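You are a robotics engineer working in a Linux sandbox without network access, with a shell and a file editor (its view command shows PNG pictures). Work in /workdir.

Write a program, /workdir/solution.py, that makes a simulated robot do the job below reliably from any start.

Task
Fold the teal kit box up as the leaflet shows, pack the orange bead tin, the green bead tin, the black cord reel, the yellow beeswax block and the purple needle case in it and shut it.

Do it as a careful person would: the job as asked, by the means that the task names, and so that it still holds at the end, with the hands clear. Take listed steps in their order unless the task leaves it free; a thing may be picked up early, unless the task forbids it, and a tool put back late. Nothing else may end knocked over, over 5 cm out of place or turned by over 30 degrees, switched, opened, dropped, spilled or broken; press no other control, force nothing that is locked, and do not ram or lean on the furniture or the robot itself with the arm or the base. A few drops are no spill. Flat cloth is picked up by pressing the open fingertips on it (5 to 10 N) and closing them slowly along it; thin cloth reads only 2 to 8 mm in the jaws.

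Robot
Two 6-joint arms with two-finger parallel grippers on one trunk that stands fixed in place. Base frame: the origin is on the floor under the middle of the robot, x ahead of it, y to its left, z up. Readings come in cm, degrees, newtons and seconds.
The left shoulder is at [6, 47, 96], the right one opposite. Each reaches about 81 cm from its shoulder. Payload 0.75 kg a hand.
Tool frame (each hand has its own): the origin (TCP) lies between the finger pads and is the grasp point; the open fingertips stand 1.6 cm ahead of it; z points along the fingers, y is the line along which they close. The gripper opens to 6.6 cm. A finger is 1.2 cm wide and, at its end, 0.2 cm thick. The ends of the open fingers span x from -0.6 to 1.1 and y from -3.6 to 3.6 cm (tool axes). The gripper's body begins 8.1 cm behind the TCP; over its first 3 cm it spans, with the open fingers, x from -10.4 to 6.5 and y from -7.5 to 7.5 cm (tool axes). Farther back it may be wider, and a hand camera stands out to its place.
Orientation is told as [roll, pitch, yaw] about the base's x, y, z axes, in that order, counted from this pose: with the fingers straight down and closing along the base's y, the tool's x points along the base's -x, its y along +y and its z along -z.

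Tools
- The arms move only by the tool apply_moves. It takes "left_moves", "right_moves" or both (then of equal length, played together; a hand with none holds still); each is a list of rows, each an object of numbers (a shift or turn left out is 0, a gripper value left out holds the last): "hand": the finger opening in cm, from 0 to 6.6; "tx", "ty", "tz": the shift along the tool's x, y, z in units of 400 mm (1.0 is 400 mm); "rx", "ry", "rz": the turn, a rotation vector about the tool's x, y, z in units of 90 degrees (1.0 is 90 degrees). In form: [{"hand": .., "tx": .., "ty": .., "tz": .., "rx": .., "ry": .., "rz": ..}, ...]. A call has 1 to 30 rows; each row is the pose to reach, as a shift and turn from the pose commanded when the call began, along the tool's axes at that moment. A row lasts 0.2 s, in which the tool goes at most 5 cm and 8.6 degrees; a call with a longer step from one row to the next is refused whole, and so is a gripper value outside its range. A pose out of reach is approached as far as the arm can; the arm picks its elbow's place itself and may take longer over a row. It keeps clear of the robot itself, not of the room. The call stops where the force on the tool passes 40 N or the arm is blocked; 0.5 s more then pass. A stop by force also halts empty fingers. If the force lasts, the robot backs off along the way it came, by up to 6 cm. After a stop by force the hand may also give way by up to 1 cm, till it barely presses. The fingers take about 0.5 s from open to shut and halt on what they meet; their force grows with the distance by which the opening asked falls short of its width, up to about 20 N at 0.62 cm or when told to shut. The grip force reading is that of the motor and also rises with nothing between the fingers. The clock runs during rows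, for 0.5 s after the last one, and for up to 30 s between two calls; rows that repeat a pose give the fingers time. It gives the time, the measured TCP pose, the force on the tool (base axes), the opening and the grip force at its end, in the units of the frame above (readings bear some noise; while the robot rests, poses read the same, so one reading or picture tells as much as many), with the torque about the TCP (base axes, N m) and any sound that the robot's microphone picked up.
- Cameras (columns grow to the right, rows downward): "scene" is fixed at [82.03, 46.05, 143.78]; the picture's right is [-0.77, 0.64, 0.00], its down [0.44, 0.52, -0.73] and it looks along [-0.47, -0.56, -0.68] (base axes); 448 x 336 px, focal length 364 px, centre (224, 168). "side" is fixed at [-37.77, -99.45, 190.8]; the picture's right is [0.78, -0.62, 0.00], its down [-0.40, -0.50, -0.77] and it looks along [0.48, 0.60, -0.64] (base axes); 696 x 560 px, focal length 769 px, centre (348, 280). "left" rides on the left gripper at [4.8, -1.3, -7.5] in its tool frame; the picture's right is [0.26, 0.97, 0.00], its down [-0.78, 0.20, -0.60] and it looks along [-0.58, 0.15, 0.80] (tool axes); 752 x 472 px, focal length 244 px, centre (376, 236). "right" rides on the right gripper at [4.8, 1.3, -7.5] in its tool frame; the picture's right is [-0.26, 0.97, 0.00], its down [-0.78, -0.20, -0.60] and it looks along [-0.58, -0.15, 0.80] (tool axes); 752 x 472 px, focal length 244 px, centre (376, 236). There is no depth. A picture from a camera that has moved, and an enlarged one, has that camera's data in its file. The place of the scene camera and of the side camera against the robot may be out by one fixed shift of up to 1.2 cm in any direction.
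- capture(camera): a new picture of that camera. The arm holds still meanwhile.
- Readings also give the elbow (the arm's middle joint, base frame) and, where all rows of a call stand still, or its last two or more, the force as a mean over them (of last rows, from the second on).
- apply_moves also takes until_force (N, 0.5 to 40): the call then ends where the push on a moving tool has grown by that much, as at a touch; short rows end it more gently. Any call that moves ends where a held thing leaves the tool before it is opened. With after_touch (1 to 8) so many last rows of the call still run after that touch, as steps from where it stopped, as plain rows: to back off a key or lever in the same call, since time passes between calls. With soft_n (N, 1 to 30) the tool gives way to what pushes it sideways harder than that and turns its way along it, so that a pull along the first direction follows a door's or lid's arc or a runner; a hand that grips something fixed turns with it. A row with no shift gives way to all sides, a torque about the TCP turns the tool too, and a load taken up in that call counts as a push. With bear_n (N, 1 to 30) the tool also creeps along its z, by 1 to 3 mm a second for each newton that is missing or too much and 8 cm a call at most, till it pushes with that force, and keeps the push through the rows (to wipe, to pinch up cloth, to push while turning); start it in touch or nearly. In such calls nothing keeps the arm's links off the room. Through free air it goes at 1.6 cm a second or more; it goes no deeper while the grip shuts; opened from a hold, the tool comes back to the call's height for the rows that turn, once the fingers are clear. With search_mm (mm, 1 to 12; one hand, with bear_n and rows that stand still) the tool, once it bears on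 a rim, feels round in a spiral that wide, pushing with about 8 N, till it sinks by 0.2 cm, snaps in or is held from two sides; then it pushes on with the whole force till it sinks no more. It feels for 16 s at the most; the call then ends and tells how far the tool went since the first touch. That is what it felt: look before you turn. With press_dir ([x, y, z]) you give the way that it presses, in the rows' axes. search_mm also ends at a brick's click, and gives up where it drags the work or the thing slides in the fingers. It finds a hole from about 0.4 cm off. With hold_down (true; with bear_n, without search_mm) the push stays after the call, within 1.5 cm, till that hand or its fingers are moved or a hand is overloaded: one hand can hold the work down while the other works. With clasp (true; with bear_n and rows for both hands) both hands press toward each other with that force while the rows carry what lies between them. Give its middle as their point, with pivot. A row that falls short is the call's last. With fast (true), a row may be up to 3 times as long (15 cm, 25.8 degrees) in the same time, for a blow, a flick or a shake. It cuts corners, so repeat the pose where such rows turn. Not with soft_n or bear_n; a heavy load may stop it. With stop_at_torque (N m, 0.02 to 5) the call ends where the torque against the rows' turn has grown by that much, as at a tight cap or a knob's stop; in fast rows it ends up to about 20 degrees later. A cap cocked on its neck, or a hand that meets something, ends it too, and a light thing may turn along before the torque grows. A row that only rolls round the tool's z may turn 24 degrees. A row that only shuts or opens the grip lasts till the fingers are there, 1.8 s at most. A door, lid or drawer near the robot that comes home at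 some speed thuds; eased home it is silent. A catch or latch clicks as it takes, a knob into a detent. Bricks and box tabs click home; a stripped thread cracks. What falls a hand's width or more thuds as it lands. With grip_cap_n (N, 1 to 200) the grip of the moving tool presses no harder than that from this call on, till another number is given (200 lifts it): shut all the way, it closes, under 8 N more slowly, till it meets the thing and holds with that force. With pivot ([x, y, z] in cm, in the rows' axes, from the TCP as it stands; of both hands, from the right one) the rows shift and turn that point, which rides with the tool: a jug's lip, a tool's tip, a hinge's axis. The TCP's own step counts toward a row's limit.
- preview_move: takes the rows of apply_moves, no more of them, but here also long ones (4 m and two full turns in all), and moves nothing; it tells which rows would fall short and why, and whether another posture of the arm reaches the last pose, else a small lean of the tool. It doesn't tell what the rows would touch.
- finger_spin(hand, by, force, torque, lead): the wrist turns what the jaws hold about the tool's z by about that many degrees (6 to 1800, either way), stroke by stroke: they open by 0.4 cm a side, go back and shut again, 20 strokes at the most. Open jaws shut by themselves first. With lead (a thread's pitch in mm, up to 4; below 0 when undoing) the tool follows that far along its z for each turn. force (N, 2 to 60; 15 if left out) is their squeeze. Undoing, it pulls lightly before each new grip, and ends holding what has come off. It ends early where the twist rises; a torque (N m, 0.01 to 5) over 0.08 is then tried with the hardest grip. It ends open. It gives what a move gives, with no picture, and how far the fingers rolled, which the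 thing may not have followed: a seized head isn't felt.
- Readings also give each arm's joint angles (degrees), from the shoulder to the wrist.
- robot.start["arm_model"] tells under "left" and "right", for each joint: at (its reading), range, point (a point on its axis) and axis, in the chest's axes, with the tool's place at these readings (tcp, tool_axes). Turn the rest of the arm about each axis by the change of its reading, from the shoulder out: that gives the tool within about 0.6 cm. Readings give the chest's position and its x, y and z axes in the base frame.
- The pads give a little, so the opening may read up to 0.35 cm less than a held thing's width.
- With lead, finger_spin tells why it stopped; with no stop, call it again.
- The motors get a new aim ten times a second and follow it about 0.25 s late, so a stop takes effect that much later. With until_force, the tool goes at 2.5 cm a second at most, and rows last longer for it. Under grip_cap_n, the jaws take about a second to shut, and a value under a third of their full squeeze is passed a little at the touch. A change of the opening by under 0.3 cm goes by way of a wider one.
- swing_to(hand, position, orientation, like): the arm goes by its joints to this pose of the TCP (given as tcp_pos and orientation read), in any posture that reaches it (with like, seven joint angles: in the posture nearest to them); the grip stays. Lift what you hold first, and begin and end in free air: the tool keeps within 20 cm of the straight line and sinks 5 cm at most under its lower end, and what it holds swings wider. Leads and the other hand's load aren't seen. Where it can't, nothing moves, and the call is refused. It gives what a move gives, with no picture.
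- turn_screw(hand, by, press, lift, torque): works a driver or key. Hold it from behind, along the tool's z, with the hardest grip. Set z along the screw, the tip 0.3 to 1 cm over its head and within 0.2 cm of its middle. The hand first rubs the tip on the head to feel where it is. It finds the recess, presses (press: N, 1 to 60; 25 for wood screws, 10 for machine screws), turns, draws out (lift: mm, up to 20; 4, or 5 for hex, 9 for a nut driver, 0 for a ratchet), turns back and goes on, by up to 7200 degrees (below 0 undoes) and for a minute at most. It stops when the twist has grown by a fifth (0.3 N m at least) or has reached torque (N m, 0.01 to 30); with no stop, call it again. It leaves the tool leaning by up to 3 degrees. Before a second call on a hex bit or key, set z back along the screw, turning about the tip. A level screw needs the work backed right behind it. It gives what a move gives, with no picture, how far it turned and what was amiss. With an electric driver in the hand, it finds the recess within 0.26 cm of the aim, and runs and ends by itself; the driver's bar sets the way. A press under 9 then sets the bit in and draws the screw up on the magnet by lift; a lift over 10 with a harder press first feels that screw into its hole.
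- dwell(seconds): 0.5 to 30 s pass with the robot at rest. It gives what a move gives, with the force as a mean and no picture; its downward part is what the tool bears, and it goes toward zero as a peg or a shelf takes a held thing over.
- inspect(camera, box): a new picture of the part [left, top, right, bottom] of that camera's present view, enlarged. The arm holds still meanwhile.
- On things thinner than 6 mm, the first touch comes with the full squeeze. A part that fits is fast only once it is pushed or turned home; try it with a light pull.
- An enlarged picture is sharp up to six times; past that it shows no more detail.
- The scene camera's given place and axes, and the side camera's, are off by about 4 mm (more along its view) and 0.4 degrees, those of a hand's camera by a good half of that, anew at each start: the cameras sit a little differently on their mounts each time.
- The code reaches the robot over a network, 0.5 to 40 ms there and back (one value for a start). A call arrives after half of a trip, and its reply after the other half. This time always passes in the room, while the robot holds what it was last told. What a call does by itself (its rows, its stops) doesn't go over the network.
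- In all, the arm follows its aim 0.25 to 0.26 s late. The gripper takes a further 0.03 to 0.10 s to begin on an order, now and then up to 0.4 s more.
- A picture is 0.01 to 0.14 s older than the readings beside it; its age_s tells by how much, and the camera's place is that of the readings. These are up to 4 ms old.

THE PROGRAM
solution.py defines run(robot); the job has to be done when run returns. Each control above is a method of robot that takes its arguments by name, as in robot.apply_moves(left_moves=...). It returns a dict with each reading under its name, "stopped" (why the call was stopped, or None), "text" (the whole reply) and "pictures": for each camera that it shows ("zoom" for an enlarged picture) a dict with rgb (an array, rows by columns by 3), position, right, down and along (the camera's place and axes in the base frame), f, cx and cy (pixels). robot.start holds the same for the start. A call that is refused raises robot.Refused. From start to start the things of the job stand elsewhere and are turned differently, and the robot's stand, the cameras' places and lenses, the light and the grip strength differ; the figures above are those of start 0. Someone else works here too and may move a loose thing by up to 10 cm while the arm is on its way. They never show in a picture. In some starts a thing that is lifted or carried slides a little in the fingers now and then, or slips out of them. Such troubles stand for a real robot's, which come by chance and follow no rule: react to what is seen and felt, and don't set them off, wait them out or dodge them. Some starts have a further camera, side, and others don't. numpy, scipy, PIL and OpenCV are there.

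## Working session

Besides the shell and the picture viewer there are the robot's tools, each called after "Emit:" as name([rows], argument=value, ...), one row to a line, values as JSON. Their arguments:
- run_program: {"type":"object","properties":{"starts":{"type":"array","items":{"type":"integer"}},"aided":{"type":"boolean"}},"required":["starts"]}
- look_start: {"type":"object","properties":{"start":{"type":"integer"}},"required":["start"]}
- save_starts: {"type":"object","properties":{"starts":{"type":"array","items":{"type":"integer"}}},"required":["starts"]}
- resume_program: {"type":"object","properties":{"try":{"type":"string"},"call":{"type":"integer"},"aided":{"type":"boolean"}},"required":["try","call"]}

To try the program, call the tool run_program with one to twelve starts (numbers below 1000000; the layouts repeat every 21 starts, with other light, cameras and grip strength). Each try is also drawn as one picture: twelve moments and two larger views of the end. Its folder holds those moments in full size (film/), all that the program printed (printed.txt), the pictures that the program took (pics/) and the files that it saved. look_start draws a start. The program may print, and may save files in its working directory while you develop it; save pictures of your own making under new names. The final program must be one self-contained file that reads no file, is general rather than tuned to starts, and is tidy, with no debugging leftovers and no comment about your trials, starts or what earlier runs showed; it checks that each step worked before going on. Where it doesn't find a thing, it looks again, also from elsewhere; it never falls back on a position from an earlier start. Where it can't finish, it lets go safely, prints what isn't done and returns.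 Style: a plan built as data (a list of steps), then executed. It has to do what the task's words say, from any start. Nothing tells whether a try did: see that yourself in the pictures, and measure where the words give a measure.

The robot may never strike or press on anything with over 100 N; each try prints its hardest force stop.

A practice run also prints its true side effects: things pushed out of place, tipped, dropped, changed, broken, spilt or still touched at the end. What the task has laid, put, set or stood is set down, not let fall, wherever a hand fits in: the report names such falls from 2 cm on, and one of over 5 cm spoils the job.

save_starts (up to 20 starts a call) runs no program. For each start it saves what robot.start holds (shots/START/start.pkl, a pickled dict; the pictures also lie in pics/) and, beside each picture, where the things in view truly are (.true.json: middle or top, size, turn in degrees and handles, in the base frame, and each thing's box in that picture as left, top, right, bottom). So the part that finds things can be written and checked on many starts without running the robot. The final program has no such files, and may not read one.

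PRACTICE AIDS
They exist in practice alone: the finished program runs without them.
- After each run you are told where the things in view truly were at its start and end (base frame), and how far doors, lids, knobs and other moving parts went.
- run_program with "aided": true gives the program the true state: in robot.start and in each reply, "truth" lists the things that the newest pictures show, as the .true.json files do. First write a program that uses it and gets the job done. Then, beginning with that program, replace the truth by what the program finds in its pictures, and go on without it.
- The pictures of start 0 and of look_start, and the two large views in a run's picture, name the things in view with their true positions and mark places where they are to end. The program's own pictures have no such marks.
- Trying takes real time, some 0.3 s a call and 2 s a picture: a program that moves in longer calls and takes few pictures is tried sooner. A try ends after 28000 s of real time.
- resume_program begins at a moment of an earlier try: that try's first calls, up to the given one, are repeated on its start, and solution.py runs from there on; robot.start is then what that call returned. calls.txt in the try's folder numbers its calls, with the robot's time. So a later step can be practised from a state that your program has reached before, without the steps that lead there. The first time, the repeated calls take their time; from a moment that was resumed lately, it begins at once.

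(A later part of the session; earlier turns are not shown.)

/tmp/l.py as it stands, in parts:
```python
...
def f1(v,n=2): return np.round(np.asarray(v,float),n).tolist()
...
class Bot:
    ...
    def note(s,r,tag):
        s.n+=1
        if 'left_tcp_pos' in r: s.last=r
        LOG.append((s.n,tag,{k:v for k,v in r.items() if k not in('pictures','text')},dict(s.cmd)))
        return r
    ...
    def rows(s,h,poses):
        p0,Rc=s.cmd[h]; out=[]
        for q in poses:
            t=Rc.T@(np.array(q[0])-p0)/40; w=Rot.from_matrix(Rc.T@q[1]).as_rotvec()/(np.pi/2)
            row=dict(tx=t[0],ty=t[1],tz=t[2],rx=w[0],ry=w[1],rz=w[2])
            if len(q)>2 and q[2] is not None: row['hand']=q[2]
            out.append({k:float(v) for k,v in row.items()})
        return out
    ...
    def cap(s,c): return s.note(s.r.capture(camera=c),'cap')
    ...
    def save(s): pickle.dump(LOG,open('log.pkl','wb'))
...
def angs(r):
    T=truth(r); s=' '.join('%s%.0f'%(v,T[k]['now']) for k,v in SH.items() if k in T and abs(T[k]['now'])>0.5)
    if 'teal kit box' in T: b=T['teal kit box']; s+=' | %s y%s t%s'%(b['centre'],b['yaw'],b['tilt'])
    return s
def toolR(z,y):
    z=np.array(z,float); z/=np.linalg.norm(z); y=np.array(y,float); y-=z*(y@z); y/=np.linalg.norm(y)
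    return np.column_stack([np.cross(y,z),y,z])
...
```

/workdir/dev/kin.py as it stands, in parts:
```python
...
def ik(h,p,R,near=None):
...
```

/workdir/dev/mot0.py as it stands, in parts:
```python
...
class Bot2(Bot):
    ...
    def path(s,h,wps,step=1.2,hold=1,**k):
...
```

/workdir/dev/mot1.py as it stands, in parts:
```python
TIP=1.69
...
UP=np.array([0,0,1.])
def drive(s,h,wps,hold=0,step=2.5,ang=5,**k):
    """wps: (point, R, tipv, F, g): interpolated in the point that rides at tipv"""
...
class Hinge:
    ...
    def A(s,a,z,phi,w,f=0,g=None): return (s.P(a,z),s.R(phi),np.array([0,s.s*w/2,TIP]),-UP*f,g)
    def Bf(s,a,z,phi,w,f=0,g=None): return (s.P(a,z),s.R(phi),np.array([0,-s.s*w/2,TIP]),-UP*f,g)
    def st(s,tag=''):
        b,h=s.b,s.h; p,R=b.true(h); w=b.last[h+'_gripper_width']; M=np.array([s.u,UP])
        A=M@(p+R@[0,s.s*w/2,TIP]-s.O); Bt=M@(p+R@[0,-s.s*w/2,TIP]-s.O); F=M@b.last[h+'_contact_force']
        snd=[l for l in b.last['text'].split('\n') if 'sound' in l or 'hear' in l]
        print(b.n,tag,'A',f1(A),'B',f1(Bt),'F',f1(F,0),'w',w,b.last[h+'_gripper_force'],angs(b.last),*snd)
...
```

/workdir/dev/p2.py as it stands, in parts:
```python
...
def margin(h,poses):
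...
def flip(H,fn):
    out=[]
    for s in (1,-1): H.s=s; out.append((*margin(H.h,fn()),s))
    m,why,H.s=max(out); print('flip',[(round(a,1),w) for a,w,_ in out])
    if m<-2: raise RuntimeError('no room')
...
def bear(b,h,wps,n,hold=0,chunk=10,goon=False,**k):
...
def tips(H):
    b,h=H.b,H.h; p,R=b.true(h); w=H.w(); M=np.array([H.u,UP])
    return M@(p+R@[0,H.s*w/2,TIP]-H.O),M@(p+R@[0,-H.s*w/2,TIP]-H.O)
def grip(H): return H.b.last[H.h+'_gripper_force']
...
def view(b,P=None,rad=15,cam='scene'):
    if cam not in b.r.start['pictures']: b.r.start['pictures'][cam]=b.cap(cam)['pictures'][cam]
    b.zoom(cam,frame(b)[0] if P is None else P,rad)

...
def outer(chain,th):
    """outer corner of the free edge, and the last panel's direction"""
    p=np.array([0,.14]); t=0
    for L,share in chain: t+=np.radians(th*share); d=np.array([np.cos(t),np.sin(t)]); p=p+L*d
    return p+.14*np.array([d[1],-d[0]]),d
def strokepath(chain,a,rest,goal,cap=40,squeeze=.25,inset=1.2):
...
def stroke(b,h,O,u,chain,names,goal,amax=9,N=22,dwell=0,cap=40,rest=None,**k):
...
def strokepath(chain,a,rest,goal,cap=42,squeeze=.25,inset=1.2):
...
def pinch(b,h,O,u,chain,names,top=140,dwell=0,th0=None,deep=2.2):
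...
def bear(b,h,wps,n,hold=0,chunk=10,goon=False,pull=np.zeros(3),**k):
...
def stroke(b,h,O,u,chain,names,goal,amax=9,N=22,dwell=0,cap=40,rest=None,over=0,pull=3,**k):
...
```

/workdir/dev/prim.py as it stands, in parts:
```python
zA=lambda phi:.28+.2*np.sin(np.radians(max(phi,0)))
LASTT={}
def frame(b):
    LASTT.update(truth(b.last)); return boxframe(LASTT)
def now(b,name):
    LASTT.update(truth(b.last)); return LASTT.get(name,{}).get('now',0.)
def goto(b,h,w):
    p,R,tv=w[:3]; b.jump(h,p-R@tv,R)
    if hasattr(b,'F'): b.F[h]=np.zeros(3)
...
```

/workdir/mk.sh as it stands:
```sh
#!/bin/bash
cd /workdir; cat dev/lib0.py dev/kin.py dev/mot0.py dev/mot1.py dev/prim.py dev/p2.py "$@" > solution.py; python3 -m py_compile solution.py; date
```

Emit:
resume_program(try="043_start9", call=421, aided=true)

```text
start 9: the program ran to its end; ended at 1016 s after 129 calls; force stops 0; side effects: none; picture: runs/045_start9/film.png
truly, at the start (base frame, cm): teal kit box middle [37.9, 7.4, 74.1], turned -82.0 degrees; orange bead tin middle [39.0, -19.6, 75.0], turned 92.0 degrees; teal kit box inside top [38.1, 7.4, 74.3], turned -82.0 degrees; green bead tin middle [28.4, -14.0, 75.0], turned 93.0 degrees; black cord reel middle [47.0, -20.6, 75.1], turned -157.0 degrees; yellow beeswax block middle [52.5, -11.2, 74.9], turned -32.0 degrees; purple needle case middle [38.1, -11.8, 74.8], turned -72.0 degrees; teal kit box front wall middle [29.4, 6.2, 74.1], turned to -0.0 degrees (shut 90.0, open 0.0); teal kit box wall top middle [27.0, 5.8, 74.1], turned to -0.0 degrees (shut 90.0, open 0.0); teal kit box right side middle [39.4, -3.4, 74.1], turned to 0.0 degrees (shut 90.0, open 0.0); teal kit box inner wall middle [24.5, 5.5, 74.1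], turned to 0.0 degrees (shut 90.0, open 0.0); teal kit box right front ear middle [30.7, -4.5, 74.1], turned to -0.0 degrees (shut 90.0, open 0.0); teal kit box back wall middle [46.4, 8.5, 74.1], turned to -0.0 degrees (shut 90.0, open 0.0); teal kit box left side middle [36.4, 18.1, 74.1], turned to 0.0 degrees (shut 90.0, open 0.0); teal kit box left front ear middle [27.7, 16.8, 74.1], turned to -0.0 degrees (shut 90.0, open 0.0); teal kit box right back ear middle [47.8, -2.2, 74.1], turned to 0.0 degrees (shut 90.0, open 0.0)
truly, at the end (base frame, cm): teal kit box middle [43.2, 8.8, 74.2], turned 19.0 degrees; orange bead tin middle [39.0, -19.6, 75.0], turned 92.0 degrees; teal kit box inside top [43.1, 8.9, 74.3], turned 19.0 degrees; green bead tin middle [28.4, -14.0, 75.0], turned 93.0 degrees; black cord reel middle [47.0, -20.6, 75.1], turned -157.0 degrees; yellow beeswax block middle [52.5, -11.2, 74.9], turned -32.0 degrees; purple needle case middle [37.1, -14.1, 74.8], turned -39.0 degrees; teal kit box lid flap middle [35.5, 31.5, 74.9], turned to 27.4 degrees (shut 90.0, open 0.0); teal kit box lid middle [37.9, 24.5, 74.1], turned to 0.0 degrees (shut 90.0, open 0.0); teal kit box right lid wing middle [45.2, 27.3, 75.7], turned to 102.4 degrees (shut 90.0, open 0.0); teal kit box left lid wing middle [29.7, 22.1, 75.7], turned to 77.9 degrees (shut 90.0, open 0.0); teal kit box back wall middle [40.5, 16.9, 74.2], turned to -0.0 degrees (shut 90.0, open 0.0); red warp roller middle [47.8, 44.1, 77.0], turned -90.0 degrees; teal kit box right back ear middle [47.1, 17.3, 76.3], turned to 71.0 degrees (shut 90.0, open 0.0); teal kit box left back ear middle [35.0, 13.1, 76.3], turned to 74.2 degrees (shut 90.0, open 0.0); green cloth roller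 middle [47.8, 51.3, 77.0], turned -90.0 degrees
truly, parts that move: teal kit box front wall turns from 90 (shut) to 0 (open) degrees: -0 at the start, -0 to 89.4 on the way, 89.4 at the end; teal kit box wall top turns from 90 (shut) to 0 (open) degrees: -0 at the start, -0 to 80.8 on the way, 80.8 at the end; teal kit box right side turns from 90 (shut) to 0 (open) degrees: 0 at the start, 0 to 89 on the way, 88.8 at the end; teal kit box inner wall turns from 90 (shut) to 0 (open) degrees: 0 at the start, 0 to 98.2 on the way, 98.2 at the end; teal kit box right front ear turns from 90 (shut) to 0 (open) degrees: -0 at the start, -0 to 89.5 on the way, 89.5 at the end; teal kit box back wall turns from 90 (shut) to 0 (open) degrees: -0 at the start, -0.2 to -0 on the way, -0 at the end; teal kit box left side turns from 90 (shut) to 0 (open) degrees: 0 at the start, 0 to 88.6 on the way, 88.6 at the end; teal kit box left front ear turns from 90 (shut) to 0 (open) degrees: -0 at the start, -0 to 89.5 on the way, 89.5 at the end
d A [-2.71, 0.52] B [3.58, 0.13] F [3.0, 1.0] w 6.3 0.1 LB74 RB71 LW78 RW102 FL1 | [43.3, 8.3, 74.2] y18.0 t0
71 tight A [-2.61, 0.3] B [3.39, 0.18] F [3.0, 26.0] w 6.0 7.8 LB74 RB71 LW78 RW102 FL1 | [43.2, 8.3, 74.2] y18.0 t0
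72 tight A [-2.6, 0.31] B [3.36, 0.19] F [4.0, 24.0] w 5.97 16.3 LB74 RB71 LW78 RW102 FL1 | [43.2, 8.3, 74.2] y18.0 t0
lid flap 1(w5.43 g0) 1(w5.40 g0)
75 back A [-2.58, 0.31] B [3.69, 0.32] F [-2.0, 18.0] w 6.27 0.0 LB74 RB71 LW78 RW102 FL1 | [43.2, 8.4, 74.2] y18.0 t0
76 tight A [-2.48, 0.29] B [3.43, 0.28] F [2.0, 23.0] w 5.91 8.4 LB74 RB71 LW78 RW102 FL1 | [43.2, 8.4, 74.2] y18.0 t0
77 tight A [-2.48, 0.29] B [3.43, 0.27] F [3.0, 20.0] w 5.91 19.1 LB74 RB71 LW78 RW102 FL1 | [43.2, 8.4, 74.2] y18.0 t0
lid flap 18(w5.61 g10) 11(w5.19 g0) 11(w5.13 g0) 11(w5.13 g0)
82 up A [-3.01, 5.81] B [2.61, 9.27] F [1.0, -4.0] w 6.6 0.0 LS89 LB74 RB71 LW78 RW102 FL11 | [43.5, 8.2, 74.2] y18.0 t0
flip [(np.float64(1.4), 'mat'), (np.float64(1.2), 'mat')]
87 down a=-2.8 A [-2.6, 0.35] B [4.0, 0.14] F [-3.0, 16.0] w 6.6 0.2 LB74 RB71 LW78 RW102 FL11 | [43.5, 8.2, 74.2] y18.0 t0
14(a-2.37 w5.88/5.88 g0) 25(a-2.40 w5.76/5.57 g6) 34(a-2.36 w5.61/5.26 g11) 44(a-2.33 w5.43/5.26 g5) 21(a-1.88 w4.80/4.95 g0) 21(a-1.88 w4.41/4.64 g0) 21(a-1.80 w4.11/4.33 g0) 21(a-1.64 w3.33/3.51 g0) 21(a-1.55 w2.64/2.89 g0) 21(a-1.51 w2.04/2.27 g0) 21(a-1.46 w1.41/1.65 g0) 21(a-1.45 w0.78/1.03 g0) 21(a-1.47 w0.90/0.72 g0)
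100 end A [-1.47, 0.49] B [-0.82, 1.12] F [8.0, 22.0] w 0.9 0.1 LS89 LB74 RB71 LW78 RW102 FL21 | [43.1, 8.8, 74.2] y19.0 t0
102 up A [-1.79, 8.27] B [4.6, 9.79] F [1.0, -4.0] w 6.57 0.1 LB74 RB71 LW78 RW102 FL21 | [43.3, 8.6, 74.2] y18.0 t0
flip [(np.float64(1.1), 'mat'), (np.float64(1.2), 'mat')]
107 down a=-2.9 A [-2.66, 0.33] B [3.93, 0.12] F [-4.0, 15.0] w 6.6 1.3 LB74 RB71 LW78 RW102 FL21 | [43.3, 8.6, 74.2] y18.0 t0
28(a-2.30 w5.70/5.75 g0) 38(a-2.28 w5.52/5.28 g8) 46(a-2.02 w5.04/4.97 g4) 55(a-1.88 w4.74/4.66 g3) 28(a-1.58 w4.17/4.35 g0) 28(a-1.56 w3.87/4.04 g0) 28(a-1.42 w3.15/2.92 g0) 28(a-1.31 w2.07/2.30 g0) 28(a-1.27 w1.56/1.37 g0) 28(a-1.15 w0.75/1.06 g0) 28(a-1.17 w0.96/0.75 g0) 28(a-1.11 w0.18/0.44 g0) 28(a-1.11 w0.15/0.44 g0) 28(a-1.12 w0.00/0.13 g26) 28(a-1.12 w0.00/0.13 g26) 28(a-1.13 w0.00/0.13 g26)
123 end A [-1.13, 0.36] B [-1.13, 0.36] F [10.0, 20.0] w 0.0 26.0 RS89 LB74 RB71 LW78 RW102 FL28 | [42.8, 9.4, 74.2] y19.0 t0
126 up A [-1.79, 8.39] B [4.63, 9.94] F [0.0, -4.0] w 6.6 0.1 LB74 RB71 LW78 RW102 FL27 | [43.2, 8.8, 74.2] y19.0 t0
```

```bash
cd /workdir && head -c 4200 runs/045_start9/printed.txt | sed 's/LB74 RB71//; s/RS89//; s/LS89//; s/| .*//'
```

```text
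flip [(np.float64(-0.6), 'platform'), (np.float64(-0.8), 'platform')]
9 slid A [-3.02, 0.48] B [3.29, 0.01] F [5.0, 7.0] w 6.33 1.6  LF90  LW1 RW103 
12 tight A [-3.07, 0.25] B [3.17, 0.08] F [4.0, 24.0] w 6.24 12.3  LF90  LW2 RW103 
left lid wing 3(w5.91 g0) 3(w5.73 g0)
15 back A [-3.0, 0.27] B [3.48, 0.19] F [1.0, 18.0] w 6.48 0.2  LF90  LW3 RW103 
16 tight A [-2.94, 0.26] B [3.3, 0.16] F [4.0, 26.0] w 6.24 12.3  LF90  LW3 RW103 
left lid wing 21(w6.12 g9) 9(w5.70 g0) 9(w5.64 g0) 9(w5.64 g0)
21 up A [-3.61, 6.02] B [2.03, 9.33] F [0.0, -4.0] w 6.54 0.0    LW9 RW103 
flip [(np.float64(0.5), 'platform'), (np.float64(0.3), 'platform')]
26 down a=-2.8 A [-2.71, 0.26] B [3.89, 0.04] F [-2.0, 20.0] w 6.6 1.8  LF90  LW9 RW103 
17(a-2.59 w6.18/6.01 g6) 27(a-2.57 w6.03/5.70 g13) 37(a-2.54 w5.88/5.70 g8) 47(a-2.28 w5.46/5.39 g3) 24(a-1.91 w4.92/5.08 g0) 24(a-1.92 w4.50/4.70 g0) 24(a-1.86 w4.17/4.39 g0) 24(a-1.74 w3.45/3.65 g0) 24(a-1.67 w2.79/3.03 g0) 24(a-1.58 w2.19/2.41 g0) 24(a-1.56 w1.59/1.79 g0) 24(a-1.53 w0.96/1.17 g0) 24(a-1.53 w0.96/0.86 g0)
39 end A [-1.53, 0.5] B [-0.83, 1.16] F [7.0, 22.0] w 0.96 0.1    LW24 RW103 
41 up A [-1.93, 8.41] B [4.48, 9.86] F [0.0, -4.0] w 6.57 0.1  LF90  LW24 RW102 
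flip [(np.float64(0.2), 'platform'), (np.float64(-0.0), 'platform')]
46 down a=-2.9 A [-2.87, 0.28] B [3.73, 0.06] F [-2.0, 16.0] w 6.6 1.5  LF90  LW24 RW102 
30(a-2.68 w5.91/5.88 g0) 41(a-2.63 w5.70/5.56 g4) 51(a-2.53 w5.34/5.25 g1) 62(a-2.37 w4.92/4.94 g0) 73(a-2.37 w4.56/4.63 g0) 80(a-2.25 w4.26/4.32 g0) 88(a-1.86 w3.24/3.30 g0) 106(a-1.78 w2.19/2.30 g0) 116(a-1.75 w1.62/1.68 g0) 122(a-1.73 w1.38/1.37 g0) 134(a-1.68 w1.11/1.06 g1) 128(a-1.57 w1.08/0.75 g0) 139(a-1.53 w0.84/0.75 g1) 137(a-1.41 w0.66/0.44 g15)
60 end A [-1.41, 0.49] B [-0.85, 0.84] F [6.0, 20.0] w 0.66 14.8    LW137 RW102 FL1 
62 up A [-2.31, 8.59] B [4.13, 10.05] F [0.0, -4.0] w 6.6 0.0  LF90  LW78 RW102 FL1 
flip [(np.float64(0.6), 'mat'), (np.float64(1.5), 'mat')]
68 slid A [-2.71, 0.52] B [3.58, 0.13] F [3.0, 1.0] w 6.3 0.1  LW78 RW102 FL1 
71 tight A [-2.61, 0.3] B [3.39, 0.18] F [3.0, 26.0] w 6.0 7.8  LW78 RW102 FL1 
72 tight A [-2.6, 0.31] B [3.36, 0.19] F [4.0, 24.0] w 5.97 16.3  LW78 RW102 FL1 
lid flap 1(w5.43 g0) 1(w5.40 g0)
75 back A [-2.58, 0.31] B [3.69, 0.32] F [-2.0, 18.0] w 6.27 0.0  LW78 RW102 FL1 
76 tight A [-2.48, 0.29] B [3.43, 0.28] F [2.0, 23.0] w 5.91 8.4  LW78 RW102 FL1 
77 tight A [-2.48, 0.29] B [3.43, 0.27] F [3.0, 20.0] w 5.91 19.1  LW78 RW102 FL1 
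lid flap 18(w5.61 g10) 11(w5.19 g0) 11(w5.13 g0) 11(w5.13 g0)
82 up A [-3.01, 5.81] B [2.61, 9.27] F [1.0, -4.0] w 6.6 0.0   LW78 RW102 FL11 
flip [(np.float64(1.4), 'mat'), (np.float64(1.2), 'mat')]
87 down a=-2.8 A [-2.6, 0.35] B [4.0, 0.14] F [-3.0, 16.0] w 6.6 0.2  LW78 RW102 FL11 
14(a-2.37 w5.88/5.88 g0) 25(a-2.40 w5.76/5.57 g6) 34(a-2.36 w5.61/5.26 g11) 44(a-2.33 w5.43/5.26 g5) 21(a-1.88 w4.80/4.95 g0) 21(a-1.88 w4.41/4.64 g0) 21(a-1.80 w4.11/4.33 g0) 21(a-1.64 w3.33/3.51 g0) 21(a-1.55 w2.64/2.89 g0) 21(a-1.51 w2.04/2.27 g0) 21(a-1.46 w1.41/1.65 g0) 21(a-1.45 w0.78/1.03 g0) 21(a-1.47 w0.90/0.72 g0)
100 end A [-1.47, 0.49] B [-0.82, 1.12] F [8.0, 22.0] w 0.9 0.1   LW78 RW102 FL21 
102 up A [-1.79, 8.27] B [4.6, 9.79] F [1.0, -4.0] w 6.57 0.1  LW78 RW102 FL21 
flip [(np.float64(1.1), 'mat'), (np.float64(1.2), 'mat')]
107 down a=-2.9 A [-2.66, 0.33] B [3.93, 0
```

```bash
cd /workdir && cat dev/mont.py; sed -n '520,530p' runs/045_start9/calls.txt
cat > dev/e32.py <<'E'
def main(b,h):
    O,u,name=[0,22.55,0],[0,1,0],'lid flap'; chain=[(3.6,1)]; rest=19; goal=85; cap=30; N=18
    a=max(outer(chain,rest)[0][0]-6.35,-4.6); path=strokepath(chain,a,rest,goal,cap)
    c,B=frame(b); H=Hinge(b,h,c+B@O,B@u); w=6.6; f0=-2; pull=-H.u*3
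    flip(H,lambda:[H.A(a,9,f0,w),H.A(a,0,f0,w)]+[H.A(a,.3,*p) for p in path[::4]])
    goto(b,h,H.A(a,10,f0,w)); b.drive(h,[H.A(a,5,f0,w,g=w),H.A(a,1.5,f0,w)]); b.drive(h,[H.A(a,.5,f0,w)],hold=1,step=.5); bear(b,h,[H.A(a,.3,f0,w)],N,hold=4); H.st('down a=%.1f'%a)
    g=w; i=0
    while i<len(path):
        am=tips(H)[0][0]; real=strokepath(chain,am,rest,goal,cap); rows=[]; n=5 if i<15 else 2
        for j in range(i,min(len(path),i+n)):
            f=path[j][0]; o=np.interp(f,*np.array(real).T) if f<min(cap,real[-1][0])-.1 else real[j][1]
            if g-o>.15: g=max(0,min(g-.31,o))
            rows.append(H.A(a,zA(f),f,o+.2,g=g))
        i+=n; r=bear(b,h,rows,N,goon=True,pull=pull); A,Bt=tips(H); b.cap(h)
        print(i,'f%.0f'%f,f1(A),f1(Bt),'g%.0f'%grip(H),f1(b.last[h+'_contact_force'],0),'FL%.0f LID%.0f'%(now(b,name),now(b,'lid')),f1(B.T@(np.array(LASTT['lid']['centre'])-c)))
E
./mk.sh dev/e32.py
```

```text
import sys,glob
from PIL import Image,ImageDraw
def mont(files,out,cols=4,w=448):
    ims=[Image.open(f).convert('RGB') for f in files]
    h=int(w*0.75); W=Image.new('RGB',(w*cols,h*((len(ims)+cols-1)//cols)))
    for i,(im,f) in enumerate(zip(ims,files)):
        s=min(w/im.width,h/im.height); im=im.resize((int(im.width*s),int(im.height*s)),Image.LANCZOS)
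        ImageDraw.Draw(im).text((3,3),f.split('/')[-1][:-4],fill=(255,255,0))
        W.paste(im,((i%cols)*w,(i//cols)*h))
    W.save(out)
if __name__=='__main__':
    mont(sys.argv[3:],'/workdir/pics/m.png',int(sys.argv[1]),int(sys.argv[2]))
520 958.2 s apply_moves
521 959.7 s apply_moves
522 963.2 s apply_moves
523 965.2 s apply_moves
524 965.2 s capture
525 968.1 s swing_to
526 969.5 s apply_moves
527 970.6 s apply_moves
528 972.2 s apply_moves
529 973.8 s apply_moves
530 975.4 s apply_moves
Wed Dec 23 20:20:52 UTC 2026
```

Emit:
resume_program(try="045_start9", call=524, aided=true)

```text
start 9: the program ran to its end; ended at 989 s after 33 calls; force stops 0; side effects: kit box lid is still touched; picture: runs/046_start9/film.png
truly, at the start (base frame, cm): teal kit box middle [37.9, 7.4, 74.1], turned -82.0 degrees; orange bead tin middle [39.0, -19.6, 75.0], turned 92.0 degrees; teal kit box inside top [38.1, 7.4, 74.3], turned -82.0 degrees; green bead tin middle [28.4, -14.0, 75.0], turned 93.0 degrees; black cord reel middle [47.0, -20.6, 75.1], turned -157.0 degrees; yellow beeswax block middle [52.5, -11.2, 74.9], turned -32.0 degrees; purple needle case middle [38.1, -11.8, 74.8], turned -72.0 degrees; teal kit box front wall middle [29.4, 6.2, 74.1], turned to -0.0 degrees (shut 90.0, open 0.0); teal kit box wall top middle [27.0, 5.8, 74.1], turned to -0.0 degrees (shut 90.0, open 0.0); teal kit box right side middle [39.4, -3.4, 74.1], turned to 0.0 degrees (shut 90.0, open 0.0); teal kit box inner wall middle [24.5, 5.5, 74.1], turned to 0.0 degrees (shut 90.0, open 0.0); teal kit box right front ear middle [30.7, -4.5, 74.1], turned to -0.0 degrees (shut 90.0, open 0.0); teal kit box back wall middle [46.4, 8.5, 74.1], turned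 to -0.0 degrees (shut 90.0, open 0.0); teal kit box left side middle [36.4, 18.1, 74.1], turned to 0.0 degrees (shut 90.0, open 0.0); teal kit box left front ear middle [27.7, 16.8, 74.1], turned to -0.0 degrees (shut 90.0, open 0.0); teal kit box right back ear middle [47.8, -2.2, 74.1], turned to 0.0 degrees (shut 90.0, open 0.0)
truly, at the end (base frame, cm): teal kit box middle [43.0, 9.1, 74.2], turned 19.0 degrees; orange bead tin middle [39.0, -19.6, 75.0], turned 92.0 degrees; teal kit box inside top [43.0, 9.3, 74.3], turned 19.0 degrees; green bead tin middle [28.4, -14.0, 75.0], turned 93.0 degrees; black cord reel middle [47.0, -20.6, 75.1], turned -157.0 degrees; yellow beeswax block middle [52.5, -11.2, 74.9], turned -32.0 degrees; purple needle case middle [37.1, -14.1, 74.8], turned -39.0 degrees; teal kit box lid flap middle [35.4, 31.9, 75.0], turned to 30.0 degrees (shut 90.0, open 0.0); teal kit box lid middle [37.7, 24.9, 74.1], turned to 0.0 degrees (shut 90.0, open 0.0); teal kit box right lid wing middle [45.1, 27.6, 75.7], turned to 102.4 degrees (shut 90.0, open 0.0); teal kit box left lid wing middle [29.5, 22.4, 75.7], turned to 77.9 degrees (shut 90.0, open 0.0); teal kit box back wall middle [40.3, 17.2, 74.1], turned to -0.0 degrees (shut 90.0, open 0.0); teal kit box right back ear middle [46.9, 17.7, 76.3], turned to 71.1 degrees (shut 90.0, open 0.0); teal kit box left back ear middle [34.8, 13.5, 76.3], turned to 74.2 degrees (shut 90.0, open 0.0); red warp roller middle [47.8, 44.1, 77.0], turned -90.0 degrees; teal kit box right side middle [51.3, 11.9, 76.3], turned to 88.8 degrees (shut 90.0, open 0.0)
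truly, parts that move: teal kit box front wall turns from 90 (shut) to 0 (open) degrees: -0 at the start, -0 to 89.4 on the way, 89.4 at the end; teal kit box wall top turns from 90 (shut) to 0 (open) degrees: -0 at the start, -0 to 80.8 on the way, 80.8 at the end; teal kit box right side turns from 90 (shut) to 0 (open) degrees: 0 at the start, 0 to 89 on the way, 88.8 at the end; teal kit box inner wall turns from 90 (shut) to 0 (open) degrees: 0 at the start, 0 to 98.2 on the way, 98.2 at the end; teal kit box right front ear turns from 90 (shut) to 0 (open) degrees: -0 at the start, -0 to 89.5 on the way, 89.5 at the end; teal kit box back wall turns from 90 (shut) to 0 (open) degrees: -0 at the start, -0.2 to -0 on the way, -0 at the end; teal kit box left side turns from 90 (shut) to 0 (open) degrees: 0 at the start, 0 to 88.6 on the way, 88.6 at the end; teal kit box left front ear turns from 90 (shut) to 0 (open) degrees: -0 at the start, -0 to 89.5 on the way, 89.5 at the end
flip [(np.float64(1.1), 'mat'), (np.float64(1.2), 'mat')]
7 down a=-2.9 A [-2.67, 0.32] B [3.93, 0.11] F [-1.0, 18.0] w 6.6 1.4 LB74 RB71 LW78 RW102 FL21 | [43.3, 8.7, 74.2] y18.0 t0
5 f2 [-2.38, 0.32] [3.31, 0.56] g1 [-3.0, 3.0, 22.0] FL27 LID0 [-0.16, 16.98, 0.1]
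10 f8 [-2.39, 0.35] [3.11, 1.12] g5 [-1.0, 4.0, 21.0] FL38 LID0 [-0.16, 16.98, 0.1]
15 f13 [-2.18, 0.34] [2.87, 1.53] g5 [0.0, 4.0, 21.0] FL47 LID0 [-0.19, 16.89, 0.1]
17 f15 [-2.07, 0.35] [2.72, 1.71] g6 [-3.0, 4.0, 22.0] FL51 LID0 [-0.19, 16.89, 0.1]
19 f17 [-2.07, 0.36] [2.58, 1.86] g4 [-2.0, 5.0, 20.0] FL54 LID0 [-0.19, 16.89, 0.1]
21 f19 [-2.06, 0.37] [2.46, 1.99] g1 [-1.0, 5.0, 18.0] FL58 LID0 [-0.19, 16.89, 0.1]
23 f21 [-1.81, 0.37] [2.38, 2.08] g5 [-2.0, 6.0, 20.0] FL60 LID0 [-0.19, 16.89, 0.1]
25 f23 [-1.7, 0.4] [2.15, 2.16] g0 [1.0, 3.0, 20.0] FL30 LID0 [-0.26, 17.01, 0.1]
27 f25 [-1.67, 0.4] [1.85, 2.13] g0 [-2.0, 5.0, 18.0] FL30 LID0 [-0.26, 17.01, 0.1]
29 f27 [-1.67, 0.4] [1.76, 2.26] g0 [-2.0, 5.0, 19.0] FL30 LID0 [-0.26, 17.01, 0.1]
31 f29 [-1.67, 0.4] [1.68, 2.4] g0 [-2.0, 5.0, 20.0] FL30 LID0 [-0.26, 17.01, 0.1]
33 f30 [-1.53, 0.42] [1.13, 2.05] g0 [-3.0, 6.0, 21.0] FL30 LID0 [-0.29, 17.23, 0.1]
35 f30 [-1.52, 0.43] [0.83, 1.88] g0 [-4.0, 6.0, 18.0] FL30 LID0 [-0.29, 17.23, 0.1]
```

```bash
cd /workdir && ls runs/046_start9/pics/*left.png | tail -14 | tr '\n' ' '; python3 - <<'E'
import glob
from PIL import Image
fs=sorted(glob.glob('runs/046_start9/pics/*left.png'))[-11:-3]
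W=Image.new('RGB',(1500,1500*2//3))
for i,f in enumerate(fs[1:7]):
    W.paste(Image.open(f).crop((230,130,480,380)).resize((500,500),Image.LANCZOS),(i%3*500,i//3*500))
W.save('pics/m.png')
E
```

```text
runs/046_start9/pics/600_left.png runs/046_start9/pics/606_left.png runs/046_start9/pics/608_left.png runs/046_start9/pics/610_left.png runs/046_start9/pics/612_left.png runs/046_start9/pics/614_left.png runs/046_start9/pics/616_left.png runs/046_start9/pics/618_left.png runs/046_start9/pics/620_left.png runs/046_start9/pics/622_left.png runs/046_start9/pics/624_left.png runs/046_start9/pics/626_left.png runs/046_start9/pics/628_left.png runs/046_start9/pics/630_left.png 
```

View /workdir/pics/m.png

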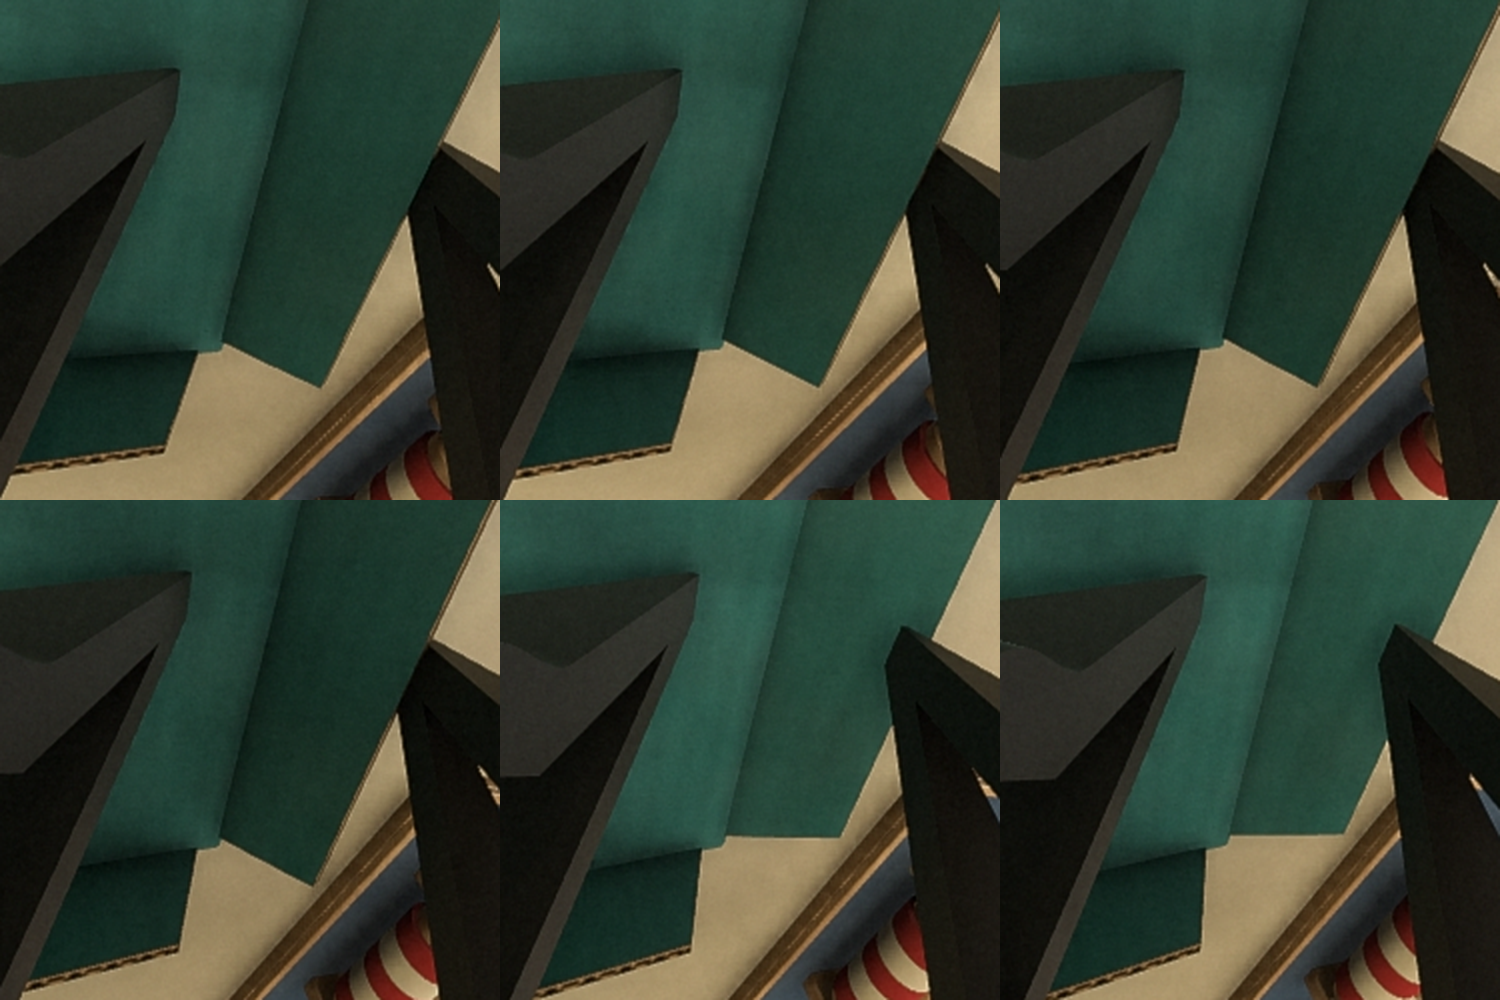

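```bash
cd /workdir && tail -4 runs/045_start9/calls.txt
cat > dev/e33.py <<'E'
def main(b,h):
    O,u,name=[-8.15,18,0],[-1,0,0],'left lid wing'
    stroke(b,h,O,u,[(3.6,1)],[name],156,cap=30,amax=4.6,N=18); b.cap(h)
    O,u,name=[0,22.55,0],[0,1,0],'lid flap'
    pinch(b,h,O,u,[(3.6,1)],[name],top=135); b.cap(h)
    stroke(b,h,O,u,[(3.6,1)],[name],168,cap=30,amax=4.6,N=18,dwell=5); b.cap(h)
    view(b,rad=22)
E
./mk.sh dev/e33.py
```

```text
547 1015.7 s apply_moves
548 1015.7 s capture
549 1015.8 s capture
550 1015.8 s inspect
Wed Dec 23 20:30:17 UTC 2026
```

Emit:
resume_program(try="045_start9", call=548, aided=true)

```text
start 9: the program ran to its end; ended at 1093 s after 50 calls; force stops 0; side effects: none; picture: runs/047_start9/film.png
truly, at the start (base frame, cm): teal kit box middle [37.9, 7.4, 74.1], turned -82.0 degrees; orange bead tin middle [39.0, -19.6, 75.0], turned 92.0 degrees; teal kit box inside top [38.1, 7.4, 74.3], turned -82.0 degrees; green bead tin middle [28.4, -14.0, 75.0], turned 93.0 degrees; black cord reel middle [47.0, -20.6, 75.1], turned -157.0 degrees; yellow beeswax block middle [52.5, -11.2, 74.9], turned -32.0 degrees; purple needle case middle [38.1, -11.8, 74.8], turned -72.0 degrees; teal kit box front wall middle [29.4, 6.2, 74.1], turned to -0.0 degrees (shut 90.0, open 0.0); teal kit box wall top middle [27.0, 5.8, 74.1], turned to -0.0 degrees (shut 90.0, open 0.0); teal kit box right side middle [39.4, -3.4, 74.1], turned to 0.0 degrees (shut 90.0, open 0.0); teal kit box inner wall middle [24.5, 5.5, 74.1], turned to 0.0 degrees (shut 90.0, open 0.0); teal kit box right front ear middle [30.7, -4.5, 74.1], turned to -0.0 degrees (shut 90.0, open 0.0); teal kit box back wall middle [46.4, 8.5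, 74.1], turned to -0.0 degrees (shut 90.0, open 0.0); teal kit box left side middle [36.4, 18.1, 74.1], turned to 0.0 degrees (shut 90.0, open 0.0); teal kit box left front ear middle [27.7, 16.8, 74.1], turned to -0.0 degrees (shut 90.0, open 0.0); teal kit box right back ear middle [47.8, -2.2, 74.1], turned to 0.0 degrees (shut 90.0, open 0.0)
truly, at the end (base frame, cm): teal kit box middle [41.7, 8.9, 74.2], turned 17.0 degrees; orange bead tin middle [39.0, -19.6, 75.0], turned 92.0 degrees; teal kit box inside top [41.6, 9.1, 74.3], turned 17.0 degrees; green bead tin middle [28.4, -14.0, 75.0], turned 93.0 degrees; black cord reel middle [47.0, -20.6, 75.1], turned -157.0 degrees; yellow beeswax block middle [52.5, -11.2, 74.9], turned -32.0 degrees; purple needle case middle [37.1, -14.1, 74.8], turned -39.0 degrees; teal kit box lid flap middle [35.0, 30.1, 75.8], turned to 102.8 degrees (shut 90.0, open 0.0); teal kit box lid middle [36.7, 24.8, 74.1], turned to 0.0 degrees (shut 90.0, open 0.0); teal kit box left lid wing middle [28.7, 22.6, 75.7], turned to 87.9 degrees (shut 90.0, open 0.0); teal kit box right lid wing middle [44.1, 27.4, 75.7], turned to 102.3 degrees (shut 90.0, open 0.0); teal kit box back wall middle [39.1, 17.1, 74.2], turned to -0.0 degrees (shut 90.0, open 0.0); teal kit box left back ear middle [33.6, 13.5, 76.3], turned to 74.1 degrees (shut 90.0, open 0.0); teal kit box right back ear middle [45.7, 17.4, 76.3], turned to 71.0 degrees (shut 90.0, open 0.0); red warp roller middle [47.8, 44.1, 77.0], turned -90.0 degrees; teal kit box left side middle [33.4, 6.3, 76.3], turned to 88.6 degrees (shut 90.0, open 0.0)
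truly, parts that move: teal kit box front wall turns from 90 (shut) to 0 (open) degrees: -0 at the start, -0 to -0 on the way, -0 at the end; teal kit box wall top turns from 90 (shut) to 0 (open) degrees: -0 at the start, -0 to -0 on the way, -0 at the end; teal kit box right side turns from 90 (shut) to 0 (open) degrees: 0 at the start, 0 to 88.8 on the way, 88.7 at the end; teal kit box inner wall turns from 90 (shut) to 0 (open) degrees: 0 at the start, 0 to 0 on the way, 0 at the end; teal kit box right front ear turns from 90 (shut) to 0 (open) degrees: -0 at the start, -0 to -0 on the way, -0 at the end; teal kit box back wall turns from 90 (shut) to 0 (open) degrees: -0 at the start, -0.2 to -0 on the way, -0 at the end; teal kit box left side turns from 90 (shut) to 0 (open) degrees: 0 at the start, 0 to 88.6 on the way, 88.6 at the end; teal kit box left front ear turns from 90 (shut) to 0 (open) degrees: -0 at the start, -0 to -0 on the way, -0 at the end
flip [(np.float64(2.2), 'platform'), (np.float64(1.9), 'platform')]
7 down a=-4.6 A [-4.58, 0.28] B [2.02, 0.04] F [-3.0, 18.0] w 6.6 0.0 LS89 RS89 LB74 RB71 LW78 RW102 FL27 | [43.2, 8.8, 74.2] y19.0 t0
84(a-4.03 w4.86/4.92 g0) 122(a-3.94 w3.99/3.95 g1) 129(a-3.94 w3.63/3.64 g0) 132(a-3.91 w3.30/3.33 g0) 140(a-3.89 w2.97/3.02 g0) 147(a-3.81 w2.58/2.71 g0) 148(a-3.82 w2.58/2.71 g0) 151(a-3.83 w2.61/2.71 g0) 152(a-3.83 w2.61/2.71 g0)
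16 end A [-3.83, 0.41] B [-1.39, 1.33] F [-0.0, 19.0] w 2.61 0.2 LS89 RS89 LB74 RB71 LW152 RW102 FL27 | [42.7, 8.7, 74.2] y19.0 t0
18 up A [-3.86, 8.47] B [2.58, 9.94] F [1.0, -4.0] w 6.6 0.0 LS89 RS89 LB74 RB71 LW88 RW102 FL27 | [42.7, 8.7, 74.2] y19.0 t0
flip [(-50, 'wrap'), (np.float64(0.8), 'mat')]
22 scoop d=1.5 A [-0.87, 1.64] B [2.86, 0.14] F [11.0, 10.0] w 4.02 1.1 LB74 RB71 LW88 RW102 FL27 | [42.7, 8.7, 74.2] y19.0 t0
23 grip A [0.55, 1.91] B [0.91, 1.75] F [-5.0, 4.0] w 0.39 33.0 LB74 RB71 LW88 RW102 FL54 | [42.7, 8.3, 74.2] y18.0 t0
24 68 A [0.84, 2.51] B [1.01, 2.44] F [1.0, -4.0] w 0.18 32.9 LB74 RB71 LID2 LW88 RW102 FL65 | [42.8, 9.0, 74.2] y19.0 t0
25 90 A [-0.16, 2.38] B [0.02, 2.38] F [5.0, 3.0] w 0.18 33.3 LS89 LB74 RB71 LW88 RW102 FL89 | [43.1, 8.9, 74.2] y19.0 t1
26 113 A [-0.92, 2.22] B [-0.75, 2.28] F [4.0, 2.0] w 0.18 33.1 LS89 LB74 RB71 LW88 RW102 FL111 | [43.1, 8.8, 74.2] y20.0 t0
27 135 A [-1.61, 1.8] B [-1.49, 1.93] F [6.0, 3.0] w 0.18 32.8 LS89 LB74 RB71 LID1 LW88 RW102 FL133 | [43.1, 8.8, 74.2] y20.0 t0
28 free A [-0.27, 9.67] B [3.14, 8.96] F [-0.0, -5.0] w 3.48 0.0 LB74 RB71 LW88 RW102 FL67 | [42.1, 8.6, 74.2] y17.0 t0
flip [(np.float64(2.2), 'mat'), (np.float64(1.4), 'mat')]
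33 down a=-4.6 A [-4.44, 0.34] B [2.16, 0.13] F [-2.0, 16.0] w 6.6 0.5 RS89 LB74 RB71 LW88 RW102 FL67 | [42.1, 8.6, 74.2] y17.0 t0
76(a-4.03 w5.10/5.13 g0) 94(a-4.02 w4.47/4.51 g0) 105(a-3.97 w4.20/4.20 g0) 116(a-3.97 w3.87/3.89 g0) 124(a-3.97 w3.54/3.58 g0) 137(a-3.89 w2.94/2.96 g0) 145(a-3.89 w2.58/2.65 g0) 153(a-3.84 w2.19/2.34 g0) 166(a-3.83 w1.56/1.72 g0) 172(a-3.67 w1.35/1.41 g0) 172(a-3.76 w1.41/1.41 g2)
44 end A [-3.76, 0.37] B [-2.38, 0.66] F [-6.0, 23.0] w 1.41 2.1 LS89 RS89 LB74 RB71 LW88 RW102 FL172 | [41.7, 9.0, 74.2] y17.0 t0
47 up A [-3.88, 8.52] B [2.56, 9.95] F [-0.0, -5.0] w 6.6 0.0 LS89 LB74 RB71 LW88 RW102 FL103 | [41.7, 8.9, 74.2] y17.0 t0
```

```bash
cd /workdir && tail -4 runs/047_start9/calls.txt
cat >> dev/p2.py <<'E'
def pin(b,lean=30,F=12):
    c,B=frame(b); h='right'; Z=np.array([0,0,TIP]); z=B@[0,np.sin(np.radians(lean)),-np.cos(np.radians(lean))]
    R=max((toolR(z,B@[s,0,0]) for s in(1,-1)),key=lambda R:R[2,0]); P=c+B@[-8.65,1.,2.]
    print('pin',margin(h,[(P-z*9,R,Z),(P,R,Z)]),f1(np.degrees(ik(h,P-R@Z,R)),0))
    goto(b,h,(P-z*7+UP*3,R,Z)); b.drive(h,[(P-z*5,R,Z,None,3),(P,R,Z,None,3)],hold=1); b.drive(h,[(P,R,Z,None,0)],hold=2); b.drive(h,[(P,R,Z,-UP*F,0)],hold=1)
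    print('pinned',b.last['right_gripper_width'],b.last['right_contact_force'],angs(b.last)); b.pinned=(P,R,Z,z)
def unpin(b):
    P,R,Z,z=b.pinned; h='right'
    b.drive(h,[(P,R,Z,None,0),(P,R,Z,None,2.5),(P,R,Z,None,2.5),(P-z*6,R,Z,None,None),(P-z*12-z*[1,1,0]*12,R,Z,None,None)]); print('unpinned',angs(b.last))
def lidtip(phi):
    t=np.radians(phi)
    if phi<=90: return np.array([16.2*np.cos(t)-.3*np.sin(np.radians(90-phi))+.14,16.2*np.sin(t)-2.2])
    t-=np.pi/2; return np.array([-9.5*np.sin(t)+.14*np.cos(t),4.5+9.5*np.cos(t)+.14*np.sin(t)])
E
cat > dev/e34.py <<'E'
def main(b,h):
    pin(b); c,B=frame(b); H=Hinge(b,h,c+B@[0,6.4,0],B@[0,1,0]); Z=np.array([0,0,TIP]); FL=now(b,'lid flap')
    def flap(phi,r,g=None):
        t=np.radians(phi); d=np.radians(phi+FL); P=16.15*np.array([np.cos(t),np.sin(t)])+r*np.array([np.cos(d),np.sin(d)])+[0,.14]
        return (H.P(*P),H.R(min(48,phi+FL-90)),Z,None,g)
    flip(H,lambda:[flap(0,9),flap(0,2),flap(45,2)]+[H.Bf(*lidtip(p),0 if p<100 else -10,6) for p in(20,60,90,130,180)])
    goto(b,h,flap(0,9)); b.drive(h,[flap(0,7,3),flap(0,1.8)],hold=1); b.drive(h,[flap(0,1.8,0)],hold=2); H.st('grip')
    b.drive(h,[flap(p,1.8) for p in range(5,46,5)],hold=1); H.st('lifted')
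    b.drive(h,[flap(p,1.8) for p in range(40,19,-5)]+[flap(20,1.8,4),flap(20,1.8),flap(20,7)]); H.st('let go')
    x,z=lidtip(22); b.drive(h,[H.Bf(x+2,z+9,0,6,g=6),H.Bf(x+2,z-.5,0,6)]); b.cap(h)
    for p0,p1 in((20,50),(50,90),(90,118)):
        b.drive(h,[H.Bf(*lidtip(p),0,6) for p in range(p0,p1+1,4)],hold=1); H.st('%d'%p1)
    b.cap(h); view(b,rad=22); unpin(b)
    for p in (130,140,150,156,162,168,174,180):
        b.drive(h,[H.Bf(*lidtip(p-4),-10,6,2),H.Bf(*lidtip(p),-10,6,3)],hold=1); H.st('%d'%p)
        if p in(150,162): view(b,rad=12)
    b.drive(h,[H.Bf(*lidtip(180),-10,6,12)],hold=2); H.st('press'); print(b.last['text'][-200:]); view(b,rad=12)
    b.drive(h,[H.Bf(*lidtip(180),-10,6,0),H.Bf(*(lidtip(180)+[0,10]),-10,6,0)],hold=1); H.st('up'); view(b,rad=12)
    b.note(b.r.dwell(seconds=10),'dwell'); b.cap(h); print(angs(b.last))
E
./mk.sh dev/e34.py
```

```text
595 1092.8 s apply_moves
596 1092.9 s capture
597 1092.9 s capture
598 1093.0 s inspect
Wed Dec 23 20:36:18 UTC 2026
```

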